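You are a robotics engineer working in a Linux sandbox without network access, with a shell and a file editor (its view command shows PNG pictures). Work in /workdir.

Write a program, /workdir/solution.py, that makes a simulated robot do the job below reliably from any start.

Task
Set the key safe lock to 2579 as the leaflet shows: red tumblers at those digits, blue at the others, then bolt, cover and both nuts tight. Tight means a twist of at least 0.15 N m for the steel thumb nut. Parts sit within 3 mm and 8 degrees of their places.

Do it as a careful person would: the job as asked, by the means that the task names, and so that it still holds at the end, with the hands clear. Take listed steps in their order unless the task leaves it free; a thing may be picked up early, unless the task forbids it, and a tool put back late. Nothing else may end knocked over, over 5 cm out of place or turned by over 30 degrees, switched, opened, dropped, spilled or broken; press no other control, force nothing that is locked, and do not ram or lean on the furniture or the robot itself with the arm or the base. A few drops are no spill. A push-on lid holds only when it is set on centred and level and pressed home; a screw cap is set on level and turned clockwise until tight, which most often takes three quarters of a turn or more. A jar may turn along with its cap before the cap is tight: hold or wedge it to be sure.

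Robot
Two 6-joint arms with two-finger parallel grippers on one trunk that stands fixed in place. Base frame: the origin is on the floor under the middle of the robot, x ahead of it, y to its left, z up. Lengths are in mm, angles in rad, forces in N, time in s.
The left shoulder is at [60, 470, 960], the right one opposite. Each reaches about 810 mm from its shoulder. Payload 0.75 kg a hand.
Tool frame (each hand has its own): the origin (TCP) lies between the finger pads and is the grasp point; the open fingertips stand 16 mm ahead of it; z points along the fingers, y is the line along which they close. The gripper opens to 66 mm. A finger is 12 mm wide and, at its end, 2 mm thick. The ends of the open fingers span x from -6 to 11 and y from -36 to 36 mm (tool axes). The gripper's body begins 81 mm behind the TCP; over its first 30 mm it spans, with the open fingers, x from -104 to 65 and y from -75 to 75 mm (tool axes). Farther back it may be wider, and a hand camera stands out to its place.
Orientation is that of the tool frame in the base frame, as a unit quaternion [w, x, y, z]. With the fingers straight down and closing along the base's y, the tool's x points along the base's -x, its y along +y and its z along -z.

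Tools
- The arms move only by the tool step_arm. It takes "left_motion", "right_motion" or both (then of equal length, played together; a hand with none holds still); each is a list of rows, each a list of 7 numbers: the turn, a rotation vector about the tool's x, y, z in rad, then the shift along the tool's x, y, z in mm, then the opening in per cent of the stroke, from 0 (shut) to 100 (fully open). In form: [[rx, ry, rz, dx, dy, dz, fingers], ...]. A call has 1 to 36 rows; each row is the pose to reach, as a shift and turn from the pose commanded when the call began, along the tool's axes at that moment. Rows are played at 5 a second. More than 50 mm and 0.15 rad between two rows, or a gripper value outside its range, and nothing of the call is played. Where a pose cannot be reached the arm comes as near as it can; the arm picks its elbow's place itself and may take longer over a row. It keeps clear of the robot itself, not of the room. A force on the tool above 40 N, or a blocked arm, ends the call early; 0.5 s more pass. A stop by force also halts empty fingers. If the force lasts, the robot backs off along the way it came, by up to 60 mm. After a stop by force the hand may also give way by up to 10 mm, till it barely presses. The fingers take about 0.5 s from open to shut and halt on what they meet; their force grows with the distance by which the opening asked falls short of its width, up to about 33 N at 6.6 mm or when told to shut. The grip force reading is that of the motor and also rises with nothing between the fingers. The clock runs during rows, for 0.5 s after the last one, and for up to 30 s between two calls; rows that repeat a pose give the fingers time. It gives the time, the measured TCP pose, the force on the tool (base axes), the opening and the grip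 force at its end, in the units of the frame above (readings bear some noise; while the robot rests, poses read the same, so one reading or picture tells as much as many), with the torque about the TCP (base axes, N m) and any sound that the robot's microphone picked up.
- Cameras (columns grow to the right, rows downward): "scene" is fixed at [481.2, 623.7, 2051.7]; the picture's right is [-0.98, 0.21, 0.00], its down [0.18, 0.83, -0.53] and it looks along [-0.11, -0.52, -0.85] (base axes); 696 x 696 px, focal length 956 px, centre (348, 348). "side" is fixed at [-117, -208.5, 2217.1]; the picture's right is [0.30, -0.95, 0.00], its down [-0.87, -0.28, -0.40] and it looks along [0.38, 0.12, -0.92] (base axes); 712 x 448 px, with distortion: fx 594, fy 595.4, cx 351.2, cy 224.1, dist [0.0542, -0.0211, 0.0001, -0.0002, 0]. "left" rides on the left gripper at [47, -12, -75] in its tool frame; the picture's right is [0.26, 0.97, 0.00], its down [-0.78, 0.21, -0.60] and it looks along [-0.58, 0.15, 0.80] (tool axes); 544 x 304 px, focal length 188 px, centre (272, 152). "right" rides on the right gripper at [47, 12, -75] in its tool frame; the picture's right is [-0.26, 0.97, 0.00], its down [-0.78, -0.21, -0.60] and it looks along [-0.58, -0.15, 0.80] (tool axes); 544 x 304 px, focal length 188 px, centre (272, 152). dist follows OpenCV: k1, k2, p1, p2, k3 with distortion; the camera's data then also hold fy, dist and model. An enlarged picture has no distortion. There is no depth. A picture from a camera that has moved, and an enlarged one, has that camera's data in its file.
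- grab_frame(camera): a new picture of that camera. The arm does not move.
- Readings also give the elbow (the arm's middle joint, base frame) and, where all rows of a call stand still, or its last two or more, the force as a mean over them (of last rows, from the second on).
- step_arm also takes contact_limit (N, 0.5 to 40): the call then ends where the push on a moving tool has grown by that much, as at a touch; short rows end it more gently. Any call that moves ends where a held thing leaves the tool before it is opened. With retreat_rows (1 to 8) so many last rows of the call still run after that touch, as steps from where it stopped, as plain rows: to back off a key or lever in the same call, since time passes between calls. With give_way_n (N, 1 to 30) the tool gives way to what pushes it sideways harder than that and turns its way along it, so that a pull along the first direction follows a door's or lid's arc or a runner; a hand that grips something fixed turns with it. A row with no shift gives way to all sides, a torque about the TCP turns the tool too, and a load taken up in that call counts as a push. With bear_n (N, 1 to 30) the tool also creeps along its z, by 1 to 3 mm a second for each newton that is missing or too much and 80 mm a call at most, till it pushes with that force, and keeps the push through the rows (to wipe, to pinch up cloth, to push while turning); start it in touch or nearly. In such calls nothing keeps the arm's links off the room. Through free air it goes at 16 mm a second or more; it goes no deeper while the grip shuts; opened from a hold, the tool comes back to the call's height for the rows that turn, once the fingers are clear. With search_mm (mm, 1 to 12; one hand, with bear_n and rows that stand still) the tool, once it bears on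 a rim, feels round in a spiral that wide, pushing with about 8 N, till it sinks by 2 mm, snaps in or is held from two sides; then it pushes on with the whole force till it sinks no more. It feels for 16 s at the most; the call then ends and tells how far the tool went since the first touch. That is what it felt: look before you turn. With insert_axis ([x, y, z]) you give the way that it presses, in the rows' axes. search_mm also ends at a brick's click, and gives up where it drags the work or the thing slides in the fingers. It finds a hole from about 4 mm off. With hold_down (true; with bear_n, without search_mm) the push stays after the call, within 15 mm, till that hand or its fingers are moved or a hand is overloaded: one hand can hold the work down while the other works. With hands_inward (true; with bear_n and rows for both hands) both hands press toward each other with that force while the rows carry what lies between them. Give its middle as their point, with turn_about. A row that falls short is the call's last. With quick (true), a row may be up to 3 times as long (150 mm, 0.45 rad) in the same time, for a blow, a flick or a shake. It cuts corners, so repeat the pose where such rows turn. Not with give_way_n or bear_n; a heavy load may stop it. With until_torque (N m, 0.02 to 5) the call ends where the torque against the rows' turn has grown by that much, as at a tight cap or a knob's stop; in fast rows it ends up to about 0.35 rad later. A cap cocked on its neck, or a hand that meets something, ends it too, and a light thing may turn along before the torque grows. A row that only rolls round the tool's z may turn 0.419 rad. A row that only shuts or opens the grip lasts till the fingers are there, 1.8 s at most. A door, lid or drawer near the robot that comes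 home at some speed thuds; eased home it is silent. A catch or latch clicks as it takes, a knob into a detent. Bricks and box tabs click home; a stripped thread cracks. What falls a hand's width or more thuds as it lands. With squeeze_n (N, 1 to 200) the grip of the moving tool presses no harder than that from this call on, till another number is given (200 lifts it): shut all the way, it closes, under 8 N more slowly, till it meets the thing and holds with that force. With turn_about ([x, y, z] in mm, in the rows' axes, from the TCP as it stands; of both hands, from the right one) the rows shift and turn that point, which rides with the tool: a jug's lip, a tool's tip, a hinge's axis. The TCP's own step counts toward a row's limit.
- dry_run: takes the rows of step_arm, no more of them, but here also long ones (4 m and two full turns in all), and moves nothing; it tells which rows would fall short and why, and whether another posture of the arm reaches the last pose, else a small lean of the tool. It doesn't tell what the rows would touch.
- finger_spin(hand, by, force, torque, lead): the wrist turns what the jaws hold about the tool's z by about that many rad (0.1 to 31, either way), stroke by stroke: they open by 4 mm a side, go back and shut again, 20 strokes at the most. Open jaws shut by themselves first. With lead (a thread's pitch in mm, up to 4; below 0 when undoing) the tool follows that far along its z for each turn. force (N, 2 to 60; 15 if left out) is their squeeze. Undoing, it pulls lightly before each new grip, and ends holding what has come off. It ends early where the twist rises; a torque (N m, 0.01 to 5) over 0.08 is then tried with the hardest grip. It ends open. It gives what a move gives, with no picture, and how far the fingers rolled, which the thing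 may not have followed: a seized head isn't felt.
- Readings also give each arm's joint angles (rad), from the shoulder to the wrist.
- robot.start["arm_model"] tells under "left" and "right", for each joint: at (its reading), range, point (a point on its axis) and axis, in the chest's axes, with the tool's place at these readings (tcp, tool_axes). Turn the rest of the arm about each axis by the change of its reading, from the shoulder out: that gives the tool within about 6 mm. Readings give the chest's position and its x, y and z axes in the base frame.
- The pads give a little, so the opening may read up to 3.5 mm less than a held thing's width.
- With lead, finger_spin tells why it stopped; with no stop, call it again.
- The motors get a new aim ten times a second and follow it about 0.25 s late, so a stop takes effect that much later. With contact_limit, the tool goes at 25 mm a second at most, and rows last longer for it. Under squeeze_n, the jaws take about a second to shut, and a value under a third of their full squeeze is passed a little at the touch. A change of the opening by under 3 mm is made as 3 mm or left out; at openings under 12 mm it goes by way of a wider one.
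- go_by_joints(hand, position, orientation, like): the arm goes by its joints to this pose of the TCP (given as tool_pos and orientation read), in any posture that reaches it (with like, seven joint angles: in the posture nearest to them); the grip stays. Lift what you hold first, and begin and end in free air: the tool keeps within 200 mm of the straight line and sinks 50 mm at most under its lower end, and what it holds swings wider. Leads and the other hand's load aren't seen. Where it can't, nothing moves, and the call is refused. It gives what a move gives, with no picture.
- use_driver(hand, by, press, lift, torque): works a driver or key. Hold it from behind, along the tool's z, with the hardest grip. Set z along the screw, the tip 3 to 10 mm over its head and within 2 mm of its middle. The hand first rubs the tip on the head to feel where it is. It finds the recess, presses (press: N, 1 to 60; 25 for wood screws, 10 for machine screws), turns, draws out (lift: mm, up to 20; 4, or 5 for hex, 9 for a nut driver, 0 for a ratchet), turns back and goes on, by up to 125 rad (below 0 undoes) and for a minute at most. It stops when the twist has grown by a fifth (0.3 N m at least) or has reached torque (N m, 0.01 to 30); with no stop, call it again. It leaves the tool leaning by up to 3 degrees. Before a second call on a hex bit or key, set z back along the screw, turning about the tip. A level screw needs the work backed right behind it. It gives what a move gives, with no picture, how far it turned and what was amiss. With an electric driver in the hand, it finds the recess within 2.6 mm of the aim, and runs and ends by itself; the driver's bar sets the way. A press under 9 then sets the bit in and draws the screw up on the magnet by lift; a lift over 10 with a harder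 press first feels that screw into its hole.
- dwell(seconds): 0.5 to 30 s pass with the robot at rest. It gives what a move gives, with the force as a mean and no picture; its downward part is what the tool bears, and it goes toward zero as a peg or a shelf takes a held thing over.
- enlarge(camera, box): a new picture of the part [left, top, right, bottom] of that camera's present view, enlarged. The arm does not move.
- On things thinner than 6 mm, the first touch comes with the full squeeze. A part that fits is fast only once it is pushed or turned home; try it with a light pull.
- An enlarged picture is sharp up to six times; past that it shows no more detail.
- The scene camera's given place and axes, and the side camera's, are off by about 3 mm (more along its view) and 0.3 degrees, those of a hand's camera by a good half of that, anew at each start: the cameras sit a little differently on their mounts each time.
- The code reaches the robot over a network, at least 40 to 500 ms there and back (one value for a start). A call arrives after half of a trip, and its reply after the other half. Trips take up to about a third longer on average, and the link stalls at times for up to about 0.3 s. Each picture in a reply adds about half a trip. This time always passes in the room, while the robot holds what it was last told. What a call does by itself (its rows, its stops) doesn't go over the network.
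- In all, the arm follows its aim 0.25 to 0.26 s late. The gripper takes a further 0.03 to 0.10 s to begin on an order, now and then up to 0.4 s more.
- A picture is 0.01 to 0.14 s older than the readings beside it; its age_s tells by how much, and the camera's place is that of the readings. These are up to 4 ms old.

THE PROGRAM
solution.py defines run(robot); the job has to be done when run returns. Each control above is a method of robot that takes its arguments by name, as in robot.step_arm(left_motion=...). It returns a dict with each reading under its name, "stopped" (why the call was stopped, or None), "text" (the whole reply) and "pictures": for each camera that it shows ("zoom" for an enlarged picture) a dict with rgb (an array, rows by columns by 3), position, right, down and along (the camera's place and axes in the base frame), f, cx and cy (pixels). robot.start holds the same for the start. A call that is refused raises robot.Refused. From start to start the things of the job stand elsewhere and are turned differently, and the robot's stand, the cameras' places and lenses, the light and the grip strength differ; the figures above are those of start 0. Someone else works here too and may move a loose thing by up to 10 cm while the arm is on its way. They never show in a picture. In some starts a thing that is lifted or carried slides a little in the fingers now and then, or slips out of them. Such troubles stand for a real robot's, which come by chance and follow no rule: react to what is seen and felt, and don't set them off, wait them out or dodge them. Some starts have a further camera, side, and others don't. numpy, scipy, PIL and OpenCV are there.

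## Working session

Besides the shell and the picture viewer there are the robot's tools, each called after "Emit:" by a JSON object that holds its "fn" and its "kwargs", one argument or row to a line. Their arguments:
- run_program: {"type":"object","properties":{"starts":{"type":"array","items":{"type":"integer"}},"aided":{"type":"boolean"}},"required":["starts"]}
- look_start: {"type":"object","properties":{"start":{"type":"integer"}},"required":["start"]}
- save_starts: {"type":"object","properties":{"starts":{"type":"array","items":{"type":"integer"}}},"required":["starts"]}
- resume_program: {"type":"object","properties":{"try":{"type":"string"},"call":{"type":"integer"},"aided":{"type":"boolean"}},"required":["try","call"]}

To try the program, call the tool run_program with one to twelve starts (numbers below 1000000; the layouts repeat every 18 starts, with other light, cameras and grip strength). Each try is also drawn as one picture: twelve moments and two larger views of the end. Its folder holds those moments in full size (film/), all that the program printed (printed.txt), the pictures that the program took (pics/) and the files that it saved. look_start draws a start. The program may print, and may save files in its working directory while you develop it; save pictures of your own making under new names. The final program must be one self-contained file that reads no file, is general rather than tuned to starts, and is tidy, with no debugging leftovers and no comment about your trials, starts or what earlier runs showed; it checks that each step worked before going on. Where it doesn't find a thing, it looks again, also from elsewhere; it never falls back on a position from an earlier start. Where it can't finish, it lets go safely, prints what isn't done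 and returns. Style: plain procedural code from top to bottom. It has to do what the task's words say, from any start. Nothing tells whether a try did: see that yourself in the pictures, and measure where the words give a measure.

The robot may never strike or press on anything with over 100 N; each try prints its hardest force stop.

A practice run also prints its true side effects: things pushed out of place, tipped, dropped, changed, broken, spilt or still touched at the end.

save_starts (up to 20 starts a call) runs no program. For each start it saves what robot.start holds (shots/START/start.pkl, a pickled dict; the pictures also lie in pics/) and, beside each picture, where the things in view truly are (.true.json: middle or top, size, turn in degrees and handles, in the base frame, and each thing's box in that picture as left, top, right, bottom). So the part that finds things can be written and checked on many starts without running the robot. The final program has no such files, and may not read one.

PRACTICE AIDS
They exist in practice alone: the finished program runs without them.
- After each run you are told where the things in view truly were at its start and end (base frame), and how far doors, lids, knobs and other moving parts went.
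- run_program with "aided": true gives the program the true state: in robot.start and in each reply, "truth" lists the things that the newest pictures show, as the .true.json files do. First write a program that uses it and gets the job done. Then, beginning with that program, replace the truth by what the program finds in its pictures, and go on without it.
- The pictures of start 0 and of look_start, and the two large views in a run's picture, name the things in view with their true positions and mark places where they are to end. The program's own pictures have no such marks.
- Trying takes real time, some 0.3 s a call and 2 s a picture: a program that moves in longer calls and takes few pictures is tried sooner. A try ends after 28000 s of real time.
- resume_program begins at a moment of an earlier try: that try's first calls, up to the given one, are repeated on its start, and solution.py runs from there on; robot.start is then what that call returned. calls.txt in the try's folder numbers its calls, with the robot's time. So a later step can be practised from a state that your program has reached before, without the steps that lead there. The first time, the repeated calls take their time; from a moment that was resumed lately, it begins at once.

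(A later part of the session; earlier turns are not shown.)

View /workdir/v/a.png

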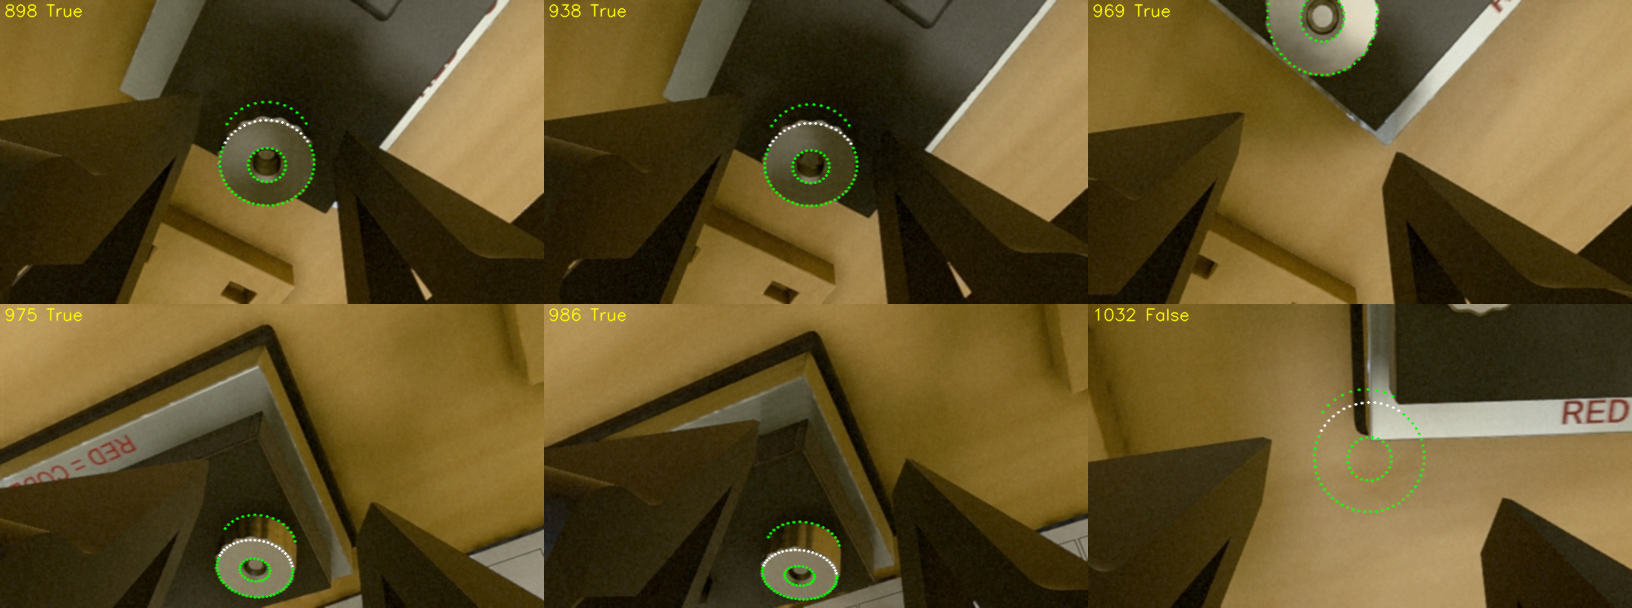

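Emit:
{"fn": "run_program", "kwargs": {
  "starts": [54,37,38,39,58,59,25,62,27,32,34,35],
  "aided": false
}}

```text
start 54: the program ran to its end; ended at 1952 s after 1012 calls; force stops 0; side effects: none; picture: runs/023_start54/film.png
truly, at the start (base frame, mm): blue tumbler middle [346.0, -40.0, 919.0], turned 130.0 degrees; red tumbler middle [588.0, 189.0, 919.0], turned 96.0 degrees; blue tumbler middle [347.0, -10.0, 919.0], turned 3.0 degrees; blue tumbler middle [395.0, 191.0, 919.0], turned -167.0 degrees; red tumbler middle [329.0, 135.0, 919.0], turned -61.0 degrees; blue tumbler middle [489.0, 54.0, 919.0], turned 137.0 degrees; red tumbler middle [437.0, 12.0, 925.0], turned -90.0 degrees; blue tumbler middle [389.0, 46.0, 925.0], turned -90.0 degrees; red tumbler middle [331.0, 24.0, 919.0], turned -128.0 degrees; blue tumbler middle [493.0, 111.0, 919.0], turned 87.0 degrees; brass latch bolt middle [352.0, -342.0, 919.0], turned 6.0 degrees; black lock cover middle [499.0, -355.0, 920.0], turned -173.0 degrees; steel thumb nut middle [356.0, -272.0, 912.0], turned 11.0 degrees; steel thumb nut middle [354.0, -419.0, 912.0], turned -100.0 degrees; tumbler block middle [413.0, 80.0, 912.0], turned -90.0 degrees; key safe door middle [423.0, -146.0, 934.0], turned -90.0 degrees
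truly, at the end (base frame, mm): blue tumbler middle [441.0, -90.0, 933.0], turned 90.0 degrees; red tumbler middle [407.0, -156.0, 933.0], turned -90.0 degrees; blue tumbler middle [441.0, -134.0, 933.0], turned -90.0 degrees; blue tumbler middle [407.0, -178.0, 933.0], turned 90.0 degrees; red tumbler middle [407.0, -112.0, 933.0], turned 90.0 degrees; blue tumbler middle [407.0, -90.0, 933.0], turned 90.0 degrees; red tumbler middle [441.0, -112.0, 933.0], turned -90.0 degrees; blue tumbler middle [441.0, -156.0, 933.0], turned -90.0 degrees; red tumbler middle [441.0, -178.0, 933.0], turned -90.0 degrees; blue tumbler middle [407.0, -134.0, 933.0], turned 90.0 degrees; brass latch bolt middle [423.0, -224.0, 933.0], turned 90.0 degrees; black lock cover middle [425.0, -134.0, 948.0], turned -90.0 degrees; steel thumb nut middle [424.0, -70.0, 959.0], turned 61.0 degrees; steel thumb nut middle [424.0, -198.0, 959.0], turned -96.0 degrees; rubber grommet middle [350.0, -533.0, 910.0], turned -90.0 degrees; rubber grommet middle [350.0, -578.0, 910.0], turned -90.0 degrees
truly, parts that move: guide book drawer slides from 0 (shut) to 275 (open) mm: 0 at the start, 0 to 0 on the way, 0 at the end
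The lock is set to 2579 and both nuts are tight.
calls 1012 time 1951.8

start 37: the program ran to its end; ended at 1956 s after 955 calls; force stops 0; side effects: none; picture: runs/023_start37/film.png
truly, at the start (base frame, mm): blue tumbler middle [439.0, -53.0, 919.0], turned -64.0 degrees; red tumbler middle [460.0, 100.0, 919.0], turned 130.0 degrees; blue tumbler middle [359.0, -68.0, 919.0], turned 0.0 degrees; blue tumbler middle [316.0, 157.0, 919.0], turned -126.0 degrees; red tumbler middle [339.0, 30.0, 925.0], turned -90.0 degrees; blue tumbler middle [549.0, 86.0, 919.0], turned -103.0 degrees; red tumbler middle [387.0, -38.0, 925.0], turned -90.0 degrees; blue tumbler middle [288.0, 3.0, 919.0], turned -153.0 degrees; red tumbler middle [287.0, 131.0, 919.0], turned 142.0 degrees; blue tumbler middle [438.0, 20.0, 919.0], turned -111.0 degrees; brass latch bolt middle [296.0, -489.0, 919.0], turned -67.0 degrees; black lock cover middle [369.0, -445.0, 920.0], turned -85.0 degrees; steel thumb nut middle [292.0, -229.0, 912.0], turned 114.0 degrees; steel thumb nut middle [274.0, -407.0, 912.0], turned -175.0 degrees; key safe door middle [373.0, -196.0, 934.0], turned -90.0 degrees; tumbler block middle [363.0, 30.0, 912.0], turned -90.0 degrees
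truly, at the end (base frame, mm): blue tumbler middle [389.0, -187.0, 933.0], turned 89.0 degrees; red tumbler middle [355.0, -164.0, 933.0], turned 89.0 degrees; blue tumbler middle [389.0, -143.0, 933.0], turned 89.0 degrees; blue tumbler middle [354.0, -230.0, 933.0], turned -91.0 degrees; red tumbler middle [388.0, -230.0, 933.0], turned 89.0 degrees; blue tumbler middle [355.0, -186.0, 933.0], turned -91.0 degrees; red tumbler middle [389.0, -164.0, 933.0], turned 89.0 degrees; blue tumbler middle [355.0, -142.0, 933.0], turned -91.0 degrees; red tumbler middle [354.0, -208.0, 933.0], turned 89.0 degrees; blue tumbler middle [388.0, -209.0, 933.0], turned -91.0 degrees; brass latch bolt middle [370.0, -276.0, 933.0], turned 89.0 degrees; black lock cover middle [372.0, -186.0, 948.0], turned -91.0 degrees; steel thumb nut middle [373.0, -122.0, 959.0], turned -54.0 degrees; steel thumb nut middle [371.0, -250.0, 959.0], turned 168.0 degrees; rubber grommet middle [300.0, -583.0, 910.0], turned -90.0 degrees; red push cap middle [353.0, -583.0, 911.0], turned -90.0 degrees
truly, parts that move: guide book drawer slides from 0 (shut) to 275 (open) mm: 0 at the start, 0 to 0 on the way, 0 at the end
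The lock is set to 2579 and both nuts are tight.
calls 955 time 1955.6

start 38: the program ran to its end; ended at 1957 s after 1356 calls; force stops 0; side effects: none; picture: runs/023_start38/film.png
truly, at the start (base frame, mm): blue tumbler middle [384.0, 26.0, 919.0], turned 131.0 degrees; red tumbler middle [511.0, 179.0, 919.0], turned 162.0 degrees; blue tumbler middle [274.0, -34.0, 919.0], turned 43.0 degrees; blue tumbler middle [339.0, 198.0, 925.0], turned -90.0 degrees; red tumbler middle [296.0, 106.0, 919.0], turned -134.0 degrees; blue tumbler middle [439.0, 116.0, 919.0], turned -165.0 degrees; red tumbler middle [304.0, -15.0, 919.0], turned -36.0 degrees; blue tumbler middle [289.0, 51.0, 919.0], turned 64.0 degrees; red tumbler middle [277.0, 223.0, 919.0], turned -135.0 degrees; blue tumbler middle [444.0, 163.0, 919.0], turned -68.0 degrees; brass latch bolt middle [342.0, -320.0, 919.0], turned -169.0 degrees; black lock cover middle [452.0, -386.0, 920.0], turned -16.0 degrees; steel thumb nut middle [343.0, -240.0, 912.0], turned -106.0 degrees; steel thumb nut middle [287.0, -260.0, 912.0], turned 6.0 degrees; tumbler block middle [363.0, 130.0, 912.0], turned -90.0 degrees; key safe door middle [373.0, -96.0, 934.0], turned -90.0 degrees
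truly, at the end (base frame, mm): red tumbler middle [351.0, -66.0, 933.0], turned -90.0 degrees; blue tumbler middle [386.0, -87.0, 933.0], turned 91.0 degrees; blue tumbler middle [352.0, -131.0, 933.0], turned 91.0 degrees; red tumbler middle [386.0, -131.0, 933.0], turned 91.0 degrees; blue tumbler middle [352.0, -43.0, 933.0], turned -90.0 degrees; red tumbler middle [385.0, -65.0, 933.0], turned -90.0 degrees; blue tumbler middle [386.0, -109.0, 933.0], turned 91.0 degrees; red tumbler middle [352.0, -110.0, 933.0], turned 91.0 degrees; blue tumbler middle [352.0, -87.0, 933.0], turned -89.0 degrees; brass latch bolt middle [369.0, -177.0, 933.0], turned -90.0 degrees; black lock cover middle [369.0, -87.0, 948.0], turned -89.0 degrees; steel thumb nut middle [368.0, -23.0, 959.0], turned -58.0 degrees; steel thumb nut middle [369.0, -151.0, 959.0], turned 124.0 degrees; rubber grommet middle [300.0, -483.0, 910.0], turned -90.0 degrees; rubber grommet middle [300.0, -528.0, 910.0], turned -90.0 degrees; red push cap middle [353.0, -483.0, 911.0], turned -90.0 degrees
truly, parts that move: guide book drawer slides from 0 (shut) to 275 (open) mm: 0 at the start, 0 to 0 on the way, 0 at the end
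The lock is set to 2579 and both nuts are tight.
calls 1356 time 1956.5

start 39: the program ran to its end; ended at 2050 s after 1159 calls; force stops 0; side effects: none; picture: runs/023_start39/film.png
truly, at the start (base frame, mm): blue tumbler middle [347.0, 28.0, 919.0], turned 0.0 degrees; red tumbler middle [420.0, 141.0, 919.0], turned 171.0 degrees; blue tumbler middle [289.0, -31.0, 919.0], turned -149.0 degrees; blue tumbler middle [318.0, 223.0, 925.0], turned -85.0 degrees; red tumbler middle [274.0, 137.0, 919.0], turned -116.0 degrees; blue tumbler middle [424.0, 105.0, 919.0], turned 96.0 degrees; red tumbler middle [418.0, 69.0, 919.0], turned 177.0 degrees; blue tumbler middle [306.0, 16.0, 919.0], turned 92.0 degrees; red tumbler middle [320.0, 189.0, 925.0], turned -85.0 degrees; blue tumbler middle [371.0, 159.0, 925.0], turned -85.0 degrees; brass latch bolt middle [298.0, -363.0, 919.0], turned 133.0 degrees; black lock cover middle [390.0, -307.0, 920.0], turned -86.0 degrees; steel thumb nut middle [283.0, -190.0, 912.0], turned -100.0 degrees; steel thumb nut middle [304.0, -312.0, 912.0], turned -2.0 degrees; tumbler block middle [347.0, 157.0, 912.0], turned -85.0 degrees; key safe door middle [373.0, -96.0, 934.0], turned -90.0 degrees
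truly, at the end (base frame, mm): blue tumbler middle [389.0, -41.0, 933.0], turned 91.0 degrees; red tumbler middle [390.0, -129.0, 933.0], turned -89.0 degrees; blue tumbler middle [390.0, -85.0, 933.0], turned -89.0 degrees; blue tumbler middle [357.0, -129.0, 933.0], turned 91.0 degrees; red tumbler middle [356.0, -63.0, 933.0], turned -89.0 degrees; blue tumbler middle [355.0, -41.0, 933.0], turned 91.0 degrees; red tumbler middle [390.0, -63.0, 933.0], turned 91.0 degrees; blue tumbler middle [390.0, -107.0, 933.0], turned -89.0 degrees; red tumbler middle [356.0, -108.0, 933.0], turned 91.0 degrees; blue tumbler middle [356.0, -85.0, 933.0], turned -89.0 degrees; brass latch bolt middle [374.0, -175.0, 933.0], turned -89.0 degrees; black lock cover middle [374.0, -85.0, 948.0], turned -90.0 degrees; steel thumb nut middle [372.0, -21.0, 959.0], turned 159.0 degrees; steel thumb nut middle [374.0, -149.0, 959.0], turned -58.0 degrees; rubber grommet middle [300.0, -483.0, 910.0], turned -90.0 degrees; rubber grommet middle [300.0, -528.0, 910.0], turned -90.0 degrees
truly, parts that move: guide book drawer slides from 0 (shut) to 275 (open) mm: 0 at the start, 0 to 0 on the way, 0 at the end
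The lock is set to 2579 and both nuts are tight.
calls 1159 time 2050.0

start 58: the program ran to its end; ended at 1840 s after 976 calls; force stops 0; side effects: none; picture: runs/023_start58/film.png
truly, at the start (base frame, mm): blue tumbler middle [486.0, 122.0, 919.0], turned -111.0 degrees; red tumbler middle [467.0, 254.0, 911.0], turned 24.0 degrees; blue tumbler middle [329.0, 39.0, 919.0], turned 3.0 degrees; blue tumbler middle [336.0, 237.0, 919.0], turned -57.0 degrees; red tumbler middle [485.0, 74.0, 919.0], turned 12.0 degrees; blue tumbler middle [544.0, 275.0, 919.0], turned -38.0 degrees; red tumbler middle [344.0, 135.0, 919.0], turned -90.0 degrees; blue tumbler middle [381.0, 90.0, 919.0], turned 85.0 degrees; red tumbler middle [365.0, 243.0, 919.0], turned -4.0 degrees; blue tumbler middle [472.0, 151.0, 919.0], turned 141.0 degrees; brass latch bolt middle [331.0, -203.0, 919.0], turned -25.0 degrees; black lock cover middle [459.0, -289.0, 920.0], turned -91.0 degrees; steel thumb nut middle [395.0, -178.0, 912.0], turned 19.0 degrees; steel thumb nut middle [366.0, -306.0, 912.0], turned 118.0 degrees; key safe door middle [423.0, -46.0, 934.0], turned -90.0 degrees; tumbler block middle [413.0, 180.0, 912.0], turned -90.0 degrees
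truly, at the end (base frame, mm): blue tumbler middle [439.0, -57.0, 933.0], turned 90.0 degrees; red tumbler middle [406.0, -57.0, 933.0], turned -90.0 degrees; blue tumbler middle [439.0, -35.0, 933.0], turned 90.0 degrees; blue tumbler middle [405.0, -34.0, 933.0], turned -90.0 degrees; red tumbler middle [439.0, -12.0, 933.0], turned -90.0 degrees; blue tumbler middle [405.0, -79.0, 933.0], turned 90.0 degrees; red tumbler middle [439.0, -79.0, 933.0], turned 90.0 degrees; blue tumbler middle [439.0, 9.0, 933.0], turned 90.0 degrees; red tumbler middle [406.0, -13.0, 933.0], turned -90.0 degrees; blue tumbler middle [406.0, 9.0, 933.0], turned -90.0 degrees; brass latch bolt middle [422.0, -125.0, 933.0], turned 90.0 degrees; black lock cover middle [423.0, -35.0, 948.0], turned -90.0 degrees; steel thumb nut middle [423.0, 30.0, 959.0], turned -111.0 degrees; steel thumb nut middle [422.0, -98.0, 959.0], turned 87.0 degrees; rubber grommet middle [350.0, -478.0, 910.0], turned -90.0 degrees; rubber grommet middle [350.0, -523.0, 910.0], turned -90.0 degrees
truly, parts that move: guide book drawer slides from 0 (shut) to 275 (open) mm: 0 at the start, 0 to 0 on the way, 0 at the end
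The lock is set to 2579 and both nuts are tight.
calls 976 time 1840.4

start 59: the program ran to its end; ended at 2442 s after 1293 calls; force stops 0; side effects: none; picture: runs/023_start59/film.png
truly, at the start (base frame, mm): blue tumbler middle [533.0, 123.0, 919.0], turned 53.0 degrees; red tumbler middle [535.0, 279.0, 919.0], turned 75.0 degrees; blue tumbler middle [374.0, 90.0, 919.0], turned -25.0 degrees; blue tumbler middle [380.0, 316.0, 919.0], turned -94.0 degrees; red tumbler middle [378.0, 280.0, 919.0], turned -89.0 degrees; blue tumbler middle [539.0, 200.0, 919.0], turned 154.0 degrees; red tumbler middle [487.0, 162.0, 925.0], turned -90.0 degrees; blue tumbler middle [377.0, 127.0, 919.0], turned 166.0 degrees; red tumbler middle [385.0, 188.0, 919.0], turned 7.0 degrees; blue tumbler middle [533.0, 170.0, 919.0], turned 135.0 degrees; brass latch bolt middle [437.0, -304.0, 919.0], turned 38.0 degrees; black lock cover middle [513.0, -252.0, 920.0], turned 99.0 degrees; steel thumb nut middle [436.0, -249.0, 912.0], turned 146.0 degrees; steel thumb nut middle [448.0, -142.0, 912.0], turned 80.0 degrees; tumbler block middle [463.0, 230.0, 912.0], turned -90.0 degrees; key safe door middle [473.0, 4.0, 934.0], turned -90.0 degrees
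truly, at the end (base frame, mm): blue tumbler middle [488.0, 60.0, 933.0], turned 90.0 degrees; red tumbler middle [454.0, -5.0, 933.0], turned 90.0 degrees; blue tumbler middle [488.0, 17.0, 933.0], turned -90.0 degrees; blue tumbler middle [454.0, -28.0, 933.0], turned -90.0 degrees; red tumbler middle [454.0, 39.0, 933.0], turned -90.0 degrees; blue tumbler middle [455.0, 16.0, 933.0], turned 90.0 degrees; red tumbler middle [488.0, 39.0, 933.0], turned -90.0 degrees; blue tumbler middle [488.0, -6.0, 933.0], turned 90.0 degrees; red tumbler middle [488.0, -27.0, 933.0], turned -90.0 degrees; blue tumbler middle [455.0, 60.0, 933.0], turned 90.0 degrees; brass latch bolt middle [472.0, -73.0, 933.0], turned -90.0 degrees; black lock cover middle [471.0, 16.0, 948.0], turned 90.0 degrees; steel thumb nut middle [470.0, -36.0, 962.0], turned 29.0 degrees; steel thumb nut middle [471.0, 80.0, 959.0], turned 153.0 degrees; rubber grommet middle [400.0, -473.0, 910.0], turned -90.0 degrees; rubber grommet middle [400.0, -518.0, 910.0], turned -90.0 degrees
truly, parts that move: guide book drawer slides from 0 (shut) to 275 (open) mm: 0 at the start, 0 to 0 on the way, 0 at the end
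Not done: right nut
calls 1293 time 2442.0

start 25: the program ran to its end; ended at 2125 s after 1101 calls; force stops 0; side effects: none; picture: runs/023_start25/film.png
truly, at the start (base frame, mm): blue tumbler middle [448.0, 61.0, 919.0], turned 70.0 degrees; red tumbler middle [528.0, 197.0, 919.0], turned 173.0 degrees; blue tumbler middle [283.0, -12.0, 919.0], turned 157.0 degrees; blue tumbler middle [324.0, 198.0, 919.0], turned -55.0 degrees; red tumbler middle [298.0, 161.0, 919.0], turned 74.0 degrees; blue tumbler middle [471.0, 176.0, 919.0], turned 135.0 degrees; red tumbler middle [387.0, 12.0, 925.0], turned -90.0 degrees; blue tumbler middle [294.0, 85.0, 919.0], turned 158.0 degrees; red tumbler middle [317.0, 257.0, 919.0], turned -130.0 degrees; blue tumbler middle [387.0, 80.0, 925.0], turned -90.0 degrees; brass latch bolt middle [324.0, -363.0, 919.0], turned -21.0 degrees; black lock cover middle [404.0, -391.0, 920.0], turned -97.0 degrees; steel thumb nut middle [289.0, -180.0, 912.0], turned -33.0 degrees; steel thumb nut middle [291.0, -277.0, 912.0], turned -44.0 degrees; tumbler block middle [363.0, 80.0, 912.0], turned -90.0 degrees; key safe door middle [373.0, -146.0, 934.0], turned -90.0 degrees
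truly, at the end (base frame, mm): blue tumbler middle [389.0, -135.0, 933.0], turned 90.0 degrees; red tumbler middle [355.0, -113.0, 933.0], turned -90.0 degrees; blue tumbler middle [389.0, -91.0, 933.0], turned -90.0 degrees; blue tumbler middle [355.0, -179.0, 933.0], turned -90.0 degrees; red tumbler middle [389.0, -179.0, 933.0], turned -90.0 degrees; blue tumbler middle [355.0, -135.0, 933.0], turned 90.0 degrees; red tumbler middle [389.0, -113.0, 933.0], turned 90.0 degrees; blue tumbler middle [355.0, -91.0, 933.0], turned 89.0 degrees; red tumbler middle [355.0, -157.0, 933.0], turned 90.0 degrees; blue tumbler middle [389.0, -157.0, 933.0], turned -90.0 degrees; brass latch bolt middle [372.0, -225.0, 933.0], turned 90.0 degrees; black lock cover middle [373.0, -134.0, 948.0], turned -90.0 degrees; steel thumb nut middle [373.0, -71.0, 959.0], turned -88.0 degrees; steel thumb nut middle [372.0, -199.0, 959.0], turned 54.0 degrees; rubber grommet middle [300.0, -533.0, 910.0], turned -90.0 degrees; red push cap middle [353.0, -533.0, 911.0], turned -90.0 degrees
truly, parts that move: guide book drawer slides from 0 (shut) to 275 (open) mm: 0 at the start, 0 to 0 on the way, 0 at the end
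The lock is set to 2579 and both nuts are tight.
calls 1101 time 2124.8

start 62: the program ran to its end; ended at 2474 s after 1210 calls; force stops 0; side effects: none; picture: runs/023_start62/film.png
truly, at the start (base frame, mm): blue tumbler middle [449.0, 290.0, 919.0], turned 141.0 degrees; red tumbler middle [506.0, 352.0, 919.0], turned -53.0 degrees; blue tumbler middle [282.0, 207.0, 919.0], turned -21.0 degrees; blue tumbler middle [279.0, 302.0, 919.0], turned -92.0 degrees; red tumbler middle [295.0, 247.0, 911.0], turned 99.0 degrees; blue tumbler middle [425.0, 251.0, 919.0], turned -54.0 degrees; red tumbler middle [387.0, 162.0, 925.0], turned -90.0 degrees; blue tumbler middle [339.0, 196.0, 925.0], turned -90.0 degrees; red tumbler middle [293.0, 389.0, 919.0], turned 31.0 degrees; blue tumbler middle [387.0, 230.0, 925.0], turned -90.0 degrees; brass latch bolt middle [308.0, -327.0, 919.0], turned 158.0 degrees; black lock cover middle [398.0, -235.0, 920.0], turned -108.0 degrees; steel thumb nut middle [314.0, -153.0, 912.0], turned -133.0 degrees; steel thumb nut middle [280.0, -206.0, 912.0], turned -65.0 degrees; tumbler block middle [363.0, 230.0, 912.0], turned -90.0 degrees; rubber grommet middle [300.0, -473.0, 910.0], turned -90.0 degrees
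truly, at the end (base frame, mm): blue tumbler middle [357.0, 58.0, 933.0], turned -91.0 degrees; red tumbler middle [390.0, -30.0, 933.0], turned -91.0 degrees; blue tumbler middle [391.0, 14.0, 933.0], turned 90.0 degrees; blue tumbler middle [356.0, -30.0, 933.0], turned -90.0 degrees; red tumbler middle [356.0, -8.0, 933.0], turned 90.0 degrees; blue tumbler middle [391.0, -8.0, 933.0], turned -90.0 degrees; red tumbler middle [390.0, 36.0, 933.0], turned 90.0 degrees; blue tumbler middle [391.0, 58.0, 933.0], turned -90.0 degrees; red tumbler middle [356.0, 36.0, 933.0], turned -90.0 degrees; blue tumbler middle [356.0, 14.0, 933.0], turned -90.0 degrees; brass latch bolt middle [372.0, -76.0, 933.0], turned -90.0 degrees; black lock cover middle [373.0, 14.0, 948.0], turned 90.0 degrees; steel thumb nut middle [374.0, 78.0, 959.0], turned -133.0 degrees; steel thumb nut middle [373.0, -50.0, 959.0], turned 6.0 degrees; rubber grommet middle [300.0, -473.0, 910.0], turned -90.0 degrees; rubber grommet middle [300.0, -428.0, 910.0], turned -90.0 degrees
truly, parts that move: guide book drawer slides from 0 (shut) to 275 (open) mm: 0 at the start, 0 to 0 on the way, 0 at the end
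The lock is set to 2579 and both nuts are tight.
calls 1210 time 2473.3

start 27: the program ran to its end; ended at 2469 s after 1631 calls; force stops 0; side effects: none; picture: runs/023_start27/film.png
truly, at the start (base frame, mm): blue tumbler middle [387.0, -4.0, 925.0], turned -90.0 degrees; red tumbler middle [516.0, 51.0, 919.0], turned 98.0 degrees; blue tumbler middle [281.0, -9.0, 919.0], turned -6.0 degrees; blue tumbler middle [285.0, 160.0, 919.0], turned -59.0 degrees; red tumbler middle [339.0, 30.0, 925.0], turned -90.0 degrees; blue tumbler middle [277.0, 130.0, 919.0], turned 51.0 degrees; red tumbler middle [286.0, -108.0, 919.0], turned 179.0 degrees; blue tumbler middle [274.0, 41.0, 919.0], turned 103.0 degrees; red tumbler middle [450.0, 74.0, 919.0], turned -90.0 degrees; blue tumbler middle [387.0, 30.0, 925.0], turned -90.0 degrees; brass latch bolt middle [274.0, -429.0, 919.0], turned -95.0 degrees; black lock cover middle [337.0, -453.0, 920.0], turned -91.0 degrees; steel thumb nut middle [422.0, -325.0, 912.0], turned 5.0 degrees; steel thumb nut middle [348.0, -333.0, 912.0], turned 39.0 degrees; tumbler block middle [363.0, 30.0, 912.0], turned -90.0 degrees; key safe door middle [373.0, -196.0, 934.0], turned -90.0 degrees
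truly, at the end (base frame, mm): blue tumbler middle [389.0, -142.0, 933.0], turned -90.0 degrees; red tumbler middle [355.0, -208.0, 933.0], turned -90.0 degrees; blue tumbler middle [389.0, -186.0, 933.0], turned -90.0 degrees; blue tumbler middle [355.0, -230.0, 933.0], turned 90.0 degrees; red tumbler middle [389.0, -230.0, 933.0], turned 90.0 degrees; blue tumbler middle [355.0, -187.0, 933.0], turned 91.0 degrees; red tumbler middle [389.0, -164.0, 933.0], turned 90.0 degrees; blue tumbler middle [355.0, -143.0, 933.0], turned 90.0 degrees; red tumbler middle [355.0, -165.0, 933.0], turned 90.0 degrees; blue tumbler middle [389.0, -208.0, 933.0], turned 90.0 degrees; brass latch bolt middle [372.0, -276.0, 933.0], turned -90.0 degrees; black lock cover middle [372.0, -186.0, 948.0], turned -90.0 degrees; steel thumb nut middle [372.0, -251.0, 959.0], turned -48.0 degrees; steel thumb nut middle [372.0, -123.0, 959.0], turned 0.0 degrees; rubber grommet middle [300.0, -583.0, 910.0], turned -90.0 degrees; red push cap middle [353.0, -583.0, 911.0], turned -90.0 degrees
truly, parts that move: guide book drawer slides from 0 (shut) to 275 (open) mm: 0 at the start, 0 to 0 on the way, 0 at the end
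The lock is set to 2579 and both nuts are tight.
calls 1631 time 2469.0

start 32: the program ran to its end; ended at 2007 s after 1009 calls; force stops 0; side effects: none; picture: runs/023_start32/film.png
truly, at the start (base frame, mm): blue tumbler middle [437.0, 46.0, 925.0], turned -90.0 degrees; red tumbler middle [514.0, 181.0, 919.0], turned -48.0 degrees; blue tumbler middle [319.0, -67.0, 919.0], turned -163.0 degrees; blue tumbler middle [327.0, 39.0, 919.0], turned -166.0 degrees; red tumbler middle [332.0, 75.0, 919.0], turned -10.0 degrees; blue tumbler middle [382.0, 208.0, 919.0], turned -64.0 degrees; red tumbler middle [331.0, -127.0, 919.0], turned 14.0 degrees; blue tumbler middle [389.0, 46.0, 925.0], turned -90.0 degrees; red tumbler middle [335.0, 129.0, 919.0], turned -92.0 degrees; blue tumbler middle [481.0, 15.0, 919.0], turned 25.0 degrees; brass latch bolt middle [387.0, -287.0, 919.0], turned 144.0 degrees; black lock cover middle [455.0, -369.0, 920.0], turned -88.0 degrees; steel thumb nut middle [341.0, -189.0, 912.0], turned 75.0 degrees; steel thumb nut middle [389.0, -336.0, 912.0], turned -154.0 degrees; tumbler block middle [413.0, 80.0, 912.0], turned -90.0 degrees; key safe door middle [423.0, -146.0, 934.0], turned -90.0 degrees
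truly, at the end (base frame, mm): blue tumbler middle [441.0, -157.0, 933.0], turned -91.0 degrees; red tumbler middle [407.0, -156.0, 933.0], turned 89.0 degrees; blue tumbler middle [441.0, -91.0, 933.0], turned 90.0 degrees; blue tumbler middle [407.0, -135.0, 933.0], turned 89.0 degrees; red tumbler middle [441.0, -178.0, 933.0], turned 90.0 degrees; blue tumbler middle [407.0, -178.0, 933.0], turned -91.0 degrees; red tumbler middle [441.0, -113.0, 933.0], turned 90.0 degrees; blue tumbler middle [407.0, -91.0, 933.0], turned -90.0 degrees; red tumbler middle [407.0, -112.0, 933.0], turned -90.0 degrees; blue tumbler middle [441.0, -135.0, 933.0], turned -90.0 degrees; brass latch bolt middle [423.0, -224.0, 933.0], turned -90.0 degrees; black lock cover middle [425.0, -134.0, 948.0], turned 90.0 degrees; steel thumb nut middle [425.0, -70.0, 959.0], turned 125.0 degrees; steel thumb nut middle [424.0, -198.0, 959.0], turned -168.0 degrees; rubber grommet middle [350.0, -533.0, 910.0], turned -90.0 degrees; rubber grommet middle [350.0, -578.0, 910.0], turned -90.0 degrees
truly, parts that move: guide book drawer slides from 0 (shut) to 275 (open) mm: 0 at the start, 0 to 0 on the way, 0 at the end
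The lock is set to 2579 and both nuts are tight.
calls 1009 time 2007.3

start 34: the program ran to its end; ended at 2144 s after 1078 calls; force stops 0; side effects: none; picture: runs/023_start34/film.png
truly, at the start (base frame, mm): blue tumbler middle [381.0, 77.0, 925.0], turned -92.0 degrees; red tumbler middle [439.0, 20.0, 919.0], turned -177.0 degrees; blue tumbler middle [290.0, 9.0, 919.0], turned -83.0 degrees; blue tumbler middle [337.0, 180.0, 925.0], turned -92.0 degrees; red tumbler middle [335.0, 112.0, 925.0], turned -92.0 degrees; blue tumbler middle [435.0, 163.0, 919.0], turned -97.0 degrees; red tumbler middle [422.0, -15.0, 919.0], turned 84.0 degrees; blue tumbler middle [333.0, 78.0, 925.0], turned -92.0 degrees; red tumbler middle [336.0, 146.0, 925.0], turned -92.0 degrees; blue tumbler middle [382.0, 111.0, 925.0], turned -92.0 degrees; brass latch bolt middle [356.0, -458.0, 919.0], turned -94.0 degrees; black lock cover middle [511.0, -403.0, 920.0], turned -179.0 degrees; steel thumb nut middle [297.0, -299.0, 912.0], turned -122.0 degrees; steel thumb nut middle [316.0, -411.0, 912.0], turned -161.0 degrees; tumbler block middle [359.0, 112.0, 912.0], turned -92.0 degrees; key safe door middle [373.0, -146.0, 934.0], turned -90.0 degrees
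truly, at the end (base frame, mm): blue tumbler middle [390.0, -135.0, 933.0], turned -90.0 degrees; red tumbler middle [390.0, -180.0, 933.0], turned 90.0 degrees; blue tumbler middle [389.0, -92.0, 933.0], turned 90.0 degrees; blue tumbler middle [356.0, -136.0, 933.0], turned 90.0 degrees; red tumbler middle [356.0, -114.0, 933.0], turned -90.0 degrees; blue tumbler middle [356.0, -180.0, 933.0], turned -90.0 degrees; red tumbler middle [390.0, -113.0, 933.0], turned -89.0 degrees; blue tumbler middle [390.0, -158.0, 933.0], turned -90.0 degrees; red tumbler middle [356.0, -157.0, 933.0], turned 90.0 degrees; blue tumbler middle [355.0, -92.0, 933.0], turned -90.0 degrees; brass latch bolt middle [373.0, -225.0, 933.0], turned -90.0 degrees; black lock cover middle [373.0, -135.0, 948.0], turned 90.0 degrees; steel thumb nut middle [373.0, -71.0, 959.0], turned 175.0 degrees; steel thumb nut middle [373.0, -199.0, 959.0], turned -81.0 degrees; rubber grommet middle [300.0, -533.0, 910.0], turned -90.0 degrees; red push cap middle [353.0, -533.0, 911.0], turned -90.0 degrees
truly, parts that move: guide book drawer slides from 0 (shut) to 275 (open) mm: 0 at the start, 0 to 0 on the way, 0 at the end
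The lock is set to 2579 and both nuts are tight.
calls 1078 time 2144.1

start 35: the program ran to its end; ended at 2805 s after 1436 calls; force stops 0; side effects: none; picture: runs/023_start35/film.png
truly, at the start (base frame, mm): blue tumbler middle [487.0, 46.0, 925.0], turned -90.0 degrees; red tumbler middle [548.0, 139.0, 919.0], turned -149.0 degrees; blue tumbler middle [389.0, -50.0, 919.0], turned -163.0 degrees; blue tumbler middle [387.0, 150.0, 919.0], turned -154.0 degrees; red tumbler middle [380.0, 36.0, 919.0], turned 62.0 degrees; blue tumbler middle [543.0, 102.0, 919.0], turned -128.0 degrees; red tumbler middle [487.0, 12.0, 925.0], turned -90.0 degrees; blue tumbler middle [370.0, 70.0, 919.0], turned 44.0 degrees; red tumbler middle [412.0, 88.0, 919.0], turned -178.0 degrees; blue tumbler middle [487.0, 80.0, 925.0], turned -90.0 degrees; brass latch bolt middle [456.0, -457.0, 919.0], turned 25.0 degrees; black lock cover middle [508.0, -342.0, 920.0], turned -89.0 degrees; steel thumb nut middle [369.0, -286.0, 912.0], turned 71.0 degrees; steel thumb nut middle [384.0, -358.0, 912.0], turned 11.0 degrees; key safe door middle [473.0, -146.0, 934.0], turned -90.0 degrees; tumbler block middle [463.0, 80.0, 912.0], turned -90.0 degrees
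truly, at the end (base frame, mm): blue tumbler middle [456.0, -178.0, 933.0], turned -89.0 degrees; red tumbler middle [456.0, -157.0, 933.0], turned 90.0 degrees; blue tumbler middle [456.0, -134.0, 933.0], turned 90.0 degrees; red tumbler middle [490.0, -178.0, 933.0], turned -90.0 degrees; blue tumbler middle [455.0, -90.0, 933.0], turned 90.0 degrees; red tumbler middle [489.0, -112.0, 933.0], turned -90.0 degrees; blue tumbler middle [490.0, -156.0, 933.0], turned 90.0 degrees; red tumbler middle [456.0, -113.0, 933.0], turned 90.0 degrees; blue tumbler middle [490.0, -134.0, 933.0], turned -90.0 degrees; brass latch bolt middle [473.0, -224.0, 933.0], turned 90.0 degrees; black lock cover middle [473.0, -135.0, 948.0], turned 90.0 degrees; steel thumb nut middle [472.0, -70.0, 959.0], turned -96.0 degrees; steel thumb nut middle [473.0, -198.0, 959.0], turned 110.0 degrees; rubber grommet middle [400.0, -533.0, 910.0], turned -90.0 degrees; rubber grommet middle [400.0, -578.0, 910.0], turned -90.0 degrees; red push cap middle [453.0, -533.0, 911.0], turned -90.0 degrees
truly, parts that move: guide book drawer slides from 0 (shut) to 275 (open) mm: 0 at the start, 0 to 0 on the way, 0 at the end
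The lock is set to 2579 and both nuts are tight.
calls 1436 time 2804.9
```

```bash
cd /workdir; ls runs/023_start59; n=$(grep -n "CHECKPOINT right nut" runs/023_start59/trace.txt | head -1 | cut -d: -f1); tail -n +$n runs/023_start59/trace.txt | grep -v "lower\|settle" | cut -c1-200 | head -120
```

```text
calls.txt
film
film.png
log.pkl
pics
printed.txt
solution.py
state.pkl
state_1020.pkl
state_1048.pkl
state_1077.pkl
state_110.pkl
state_1106.pkl
state_1116.pkl
state_1139.pkl
state_1175.pkl
state_1203.pkl
state_1232.pkl
state_1261.pkl
state_149.pkl
state_185.pkl
state_216.pkl
state_241.pkl
state_277.pkl
state_310.pkl
state_352.pkl
state_389.pkl
state_424.pkl
state_452.pkl
state_488.pkl
state_529.pkl
state_577.pkl
state_606.pkl
state_633.pkl
state_80.pkl
state_833.pkl
state_924.pkl
state_955.pkl
state_984.pkl
state_993.pkl
trace.txt
[833 1445s] CHECKPOINT right nut
[833 1445s] plan nut right 22 7.02 True [ -36.98 -254.88  -22.02] [  0.37 -53.    25.5 ]
[839 1461s] look nut 0.97 102.53 [0.91] [-0.34  0.5   1.25] [-0. -0.  1.]
[848 1476s] shut [ 0.48  0.01  1.49 -5.24  6.47  1.82] 21.8
[853 1491s] hold 0.86 78.56 [ 0.27 -0.02 -0.36  2.1  -4.61  0.46] 21.8
[854 1491s] door 1.0 206.73 [-0.13 -0.19 -0.52  0.01 -0.49  2.05]
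[854 1491s] error [ 1.09  1.72  4.5  16.27 -9.45]
[861 1509s] hold 0.81 73.85 [ 0.08 -0.02 -0.24 -0.35 -8.1  -0.01] 21.8
[862 1509s] door 1.0 210.71 [-0.18 -0.03 -1.17  5.3  -0.82  0.24]
[862 1509s] error [ -0.28  -0.1  -15.44  12.97  -0.98]
[870 1517s] entered 5.05
[871 1518s] stroke 0.0 0.0 True -0.01 0.2 962.11 21.8
[874 1520s] friction -0.03
[875 1520s] nut 0.9 103.01 [-0.27 -0.42  0.34] 965.62 [0.38]
[875 1520s] regrip [1.29 0.38] -5.53 0.17
[892 1557s] nut 0.84 96.54 [-0.04  0.18  0.9 ] 966.52 [0.39]
[892 1557s] regrip [0.81 0.05] 0.81 0.17
[894 1561s] stroke 0.21 0.21 True 0.03 5.0 967.57 21.8
[897 1564s] friction -0.01
[898 1564s] nut 0.81 93.5 [0.47 0.26 0.45] 966.77 [0.41]
[898 1564s] regrip [-0.01 -0.29] -3.52 0.17
[900 1568s] stroke 0.2 0.41 True 0.07 4.8 968.36 21.8
[903 1572s] friction -0.01
[904 1572s] nut 0.5 49.54 [-0.68  6.71 -0.52] 966.04 [0.07]
[905 1572s] nut 0.7 61.53 [ 1.85 12.5  -0.17] 966.39 [0.22]
[905 1572s] regrip [ -2.29 -11.94] -2.6 0.2
[921 1604s] nut 0.5 56.89 [-2.01  0.9  -0.89] 965.5 [0.11]
[922 1604s] nut 0.64 73.72 [-3.59  0.68 -0.31] 966.08 [0.15]
[924 1608s] CHECKPOINT right nut
[929 1622s] nut 0.56 60.04 [-4.16 -1.86 -0.71] 965.68 [0.16]
[930 1622s] nut 0.64 68.7 [-3.39 -0.38 -0.13] 966.26 [0.19]
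[941 1649s] door search 0.57 0.93 [ -3.15 -13.46   0.  ]
[955 1686s] found nut 0.23 [ -1.41 -41.29  28.97] [-1. -0. -0.]
[955 1686s] CHECKPOINT right nut
[959 1697s] nut 0.43 45.95 [-0.77  0.53 -1.3 ] 960.67 [0.21]
[960 1697s] nut 0.65 65.52 [-1.62  0.59 -0.72] 961.25 [0.19]
[970 1722s] door search 0.57 0.95 [-0.24 -0.05 -0.  ]
[984 1758s] found nut 0.22 [ -1.28 -41.25  28.77] [-1. -0.  0.]
[984 1758s] CHECKPOINT right nut
[988 1770s] nut 0.52 52.22 [-0.52  1.67 -1.48] 960.29 [0.2]
[989 1770s] nut 0.68 67.91 [-1.49  0.48 -0.39] 961.38 [0.21]
[990 1770s] nut 0.49 48.9 [ 0.7   1.03 -1.28] 960.1 [0.19]
[991 1770s] nut 0.58 58.32 [-1.57 -1.09  0.64] 962.03 [0.19]
[993 1774s] CHECKPOINT right nut
[997 1783s] nut 0.55 52.34 [ 0.85  0.74 -0.51] 960.87 [0.19]
[998 1783s] nut 0.67 63.25 [ 1.38 -0.27 -0.3 ] 961.09 [0.2]
[999 1783s] nut 0.48 44.68 [-0.57  0.88 -0.39] 960.7 [0.19]
[1000 1783s] nut 0.66 62.05 [-0.46  0.72  0.04] 961.12 [0.22]
[1000 1783s] regrip [1.06 0.67] 32.09 0.31
[1017 1820s] nut 0.49 52.35 [-0.37  0.94 -0.61] 960.51 [0.22]
[1018 1820s] nut 0.59 61.78 [-0.02  0.26 -0.18] 960.95 [0.19]
[1020 1823s] CHECKPOINT right nut
[1023 1827s] nut 0.47 44.51 [ 0.17  0.06 -0.54] 960.58 [0.19]
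[1024 1827s] nut 0.6 56.23 [ 0.02 -0.23 -0.35] 960.78 [0.22]
[1034 1855s] door search 0.55 0.95 [  2.53 -12.73   0.  ]
[1048 1891s] found nut 0.23 [ -1.54 -41.36  28.87] [-1. -0.  0.]
[1048 1891s] CHECKPOINT right nut
[1052 1902s] nut 0.53 53.14 [-1.99  1.35 -0.9 ] 960.97 [0.18]
[1053 1902s] nut 0.62 62.47 [-1.44  0.79 -0.82] 961.05 [0.18]
[1063 1927s] door search 0.58 0.92 [-0.22  0.27 -0.  ]
[1077 1962s] found nut 0.22 [ -1.27 -41.35  28.67] [-1.  0. -0.]
[1077 1962s] CHECKPOINT right nut
[1081 1973s] nut 0.51 52.33 [-0.3   0.93 -1.73] 959.94 [0.19]
[1082 1973s] nut 0.55 55.67 [-3.08 -0.77  0.46] 962.12 [0.19]
[1092 1998s] door search 0.57 0.94 [ 0.14 -0.04 -0.  ]
[1106 2034s] found nut 0.25 [ -1.69 -41.42  28.81] [-1. -0.  0.]
[1106 2034s] CHECKPOINT right nut
[1111 2050s] nut 0.5 52.84 [-0.37  1.12 -0.89] 960.92 [0.2]
[1112 2050s] nut 0.66 73.25 [ 3.19  1.31 -0.13] 961.68 [0.21]
[1113 2050s] nut 0.47 49.4 [-3.38 -0.06 -0.5 ] 961.19 [0.19]
[1114 2050s] nut 0.71 75.65 [-2.84 -0.27  0.08] 961.76 [0.2]
[1116 2054s] CHECKPOINT right nut
[1121 2068s] nut 0.49 49.87 [-3.38 -1.38 -0.62] 961.07 [0.16]
[1122 2068s] nut 0.66 61.45 [-0.63  0.41 -0.08] 961.61 [0.21]
[1123 2068s] nut 0.53 54.58 [-3.   -1.33 -0.65] 960.96 [0.16]
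[1124 2068s] nut 0.63 64.64 [-2.64 -1.9   0.06] 961.67 [0.21]
[1124 2068s] regrip [4.12 3.81] 26.01 0.31
[1136 2091s] nut 0.59 55.21 [ 3.86  2.75 -0.59] 961.07 [0.19]
[1137 2091s] nut 0.59 55.72 [-0.46  1.16  0.1 ] 961.77 [0.16]
[1139 2094s] CHECKPOINT right nut
[1144 2109s] nut 0.48 45.41 [-0.38  1.2  -0.42] 961.25 [0.21]
[1145 2109s] nut 0.72 67.1 [ 0.02  1.06 -0.21] 961.46 [0.22]
[1146 2109s] nut 0.55 51.78 [-0.45  0.23 -0.27] 961.18 [0.2]
[1147 2109s] nut 0.64 59.91 [-0.25 -0.39 -0.32] 961.14 [0.21]
[1147 2109s] regrip [1.39 0.52] 34.61 0.31
[1159 2130s] nut 0.49 52.35 [-0.79  1.09 -0.53] 960.61 [0.21]
[1160 2130s] nut 0.62 65.67 [-0.65  1.02 -0.02] 961.12 [0.21]
[1160 2130s] regrip [ 0.94 -1.61] -0.15 0.31
[1172 2148s] nut 0.48 49.15 [-0.3   0.19 -0.34] 960.78 [0.22]
[1173 2148s] nut 0.61 57.6 [ 4.04 -0.15 -0.13] 960.99 [0.16]
[1175 2152s] CHECKPOINT right nut
[1178 2155s] nut 0.55 51.53 [ 0.25 -0.1  -0.36] 960.76 [0.19]
[1179 2155s] nut 0.56 52.81 [ 3.13 -0.38 -0.07] 961.05 [0.22]
[1189 2183s] door search 0.56 0.95 [  2.56 -13.15  -0.  ]
[1203 2218s] found nut 0.21 [ -1.16 -41.42  28.78] [-1.  0.  0.]
[1203 2218s] CHECKPOINT right nut
[1207 2229s] nut 0.5 52.3 [-0.29  2.09 -1.88] 959.89 [0.21]
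[1208 2229s] nut 0.62 64.62 [-1.17  0.43 -0.85] 960.93 [0.18]
[1218 2254s] door search 0.57 0.94 [ 0.19 -0.11 -0.  ]
[1232 2289s] found nut 0.22 [ -1.5  -41.16  28.8 ] [-1. -0. -0.]
[1232 2289s] CHECKPOINT right nut
[1236 2300s] nut 0.46 47.89 [-0.36  1.07 -1.24] 960.55 [0.18]
[1237 2300s] nut 0.58 57.85 [-1.15  1.44 -1.08] 960.72 [0.2]
[1247 2325s] door search 0.57 0.95 [ 0.01  0.09 -0.  ]
[1261 2360s] found nut 0.23 [ -1.62 -41.31  28.99] [-1. -0. -0.]
[1261 2360s] CHECKPOINT right nut
[1265 2372s] nut 0.58 58.41 [-1.82 -0.07 -0.28] 961.71 [0.19]
[1266 2372s] nut 0.69 67.74 [-1.79  0.66 -0.39] 961.6 [0.18]
[1276 2397s] door search 0.57 0.94 [ 0.14 -0.08 -0.  ]
[1290 2433s] found nut 0.24 [ -1.5  -41.11  28.64] [-1. -0.  0.]
```

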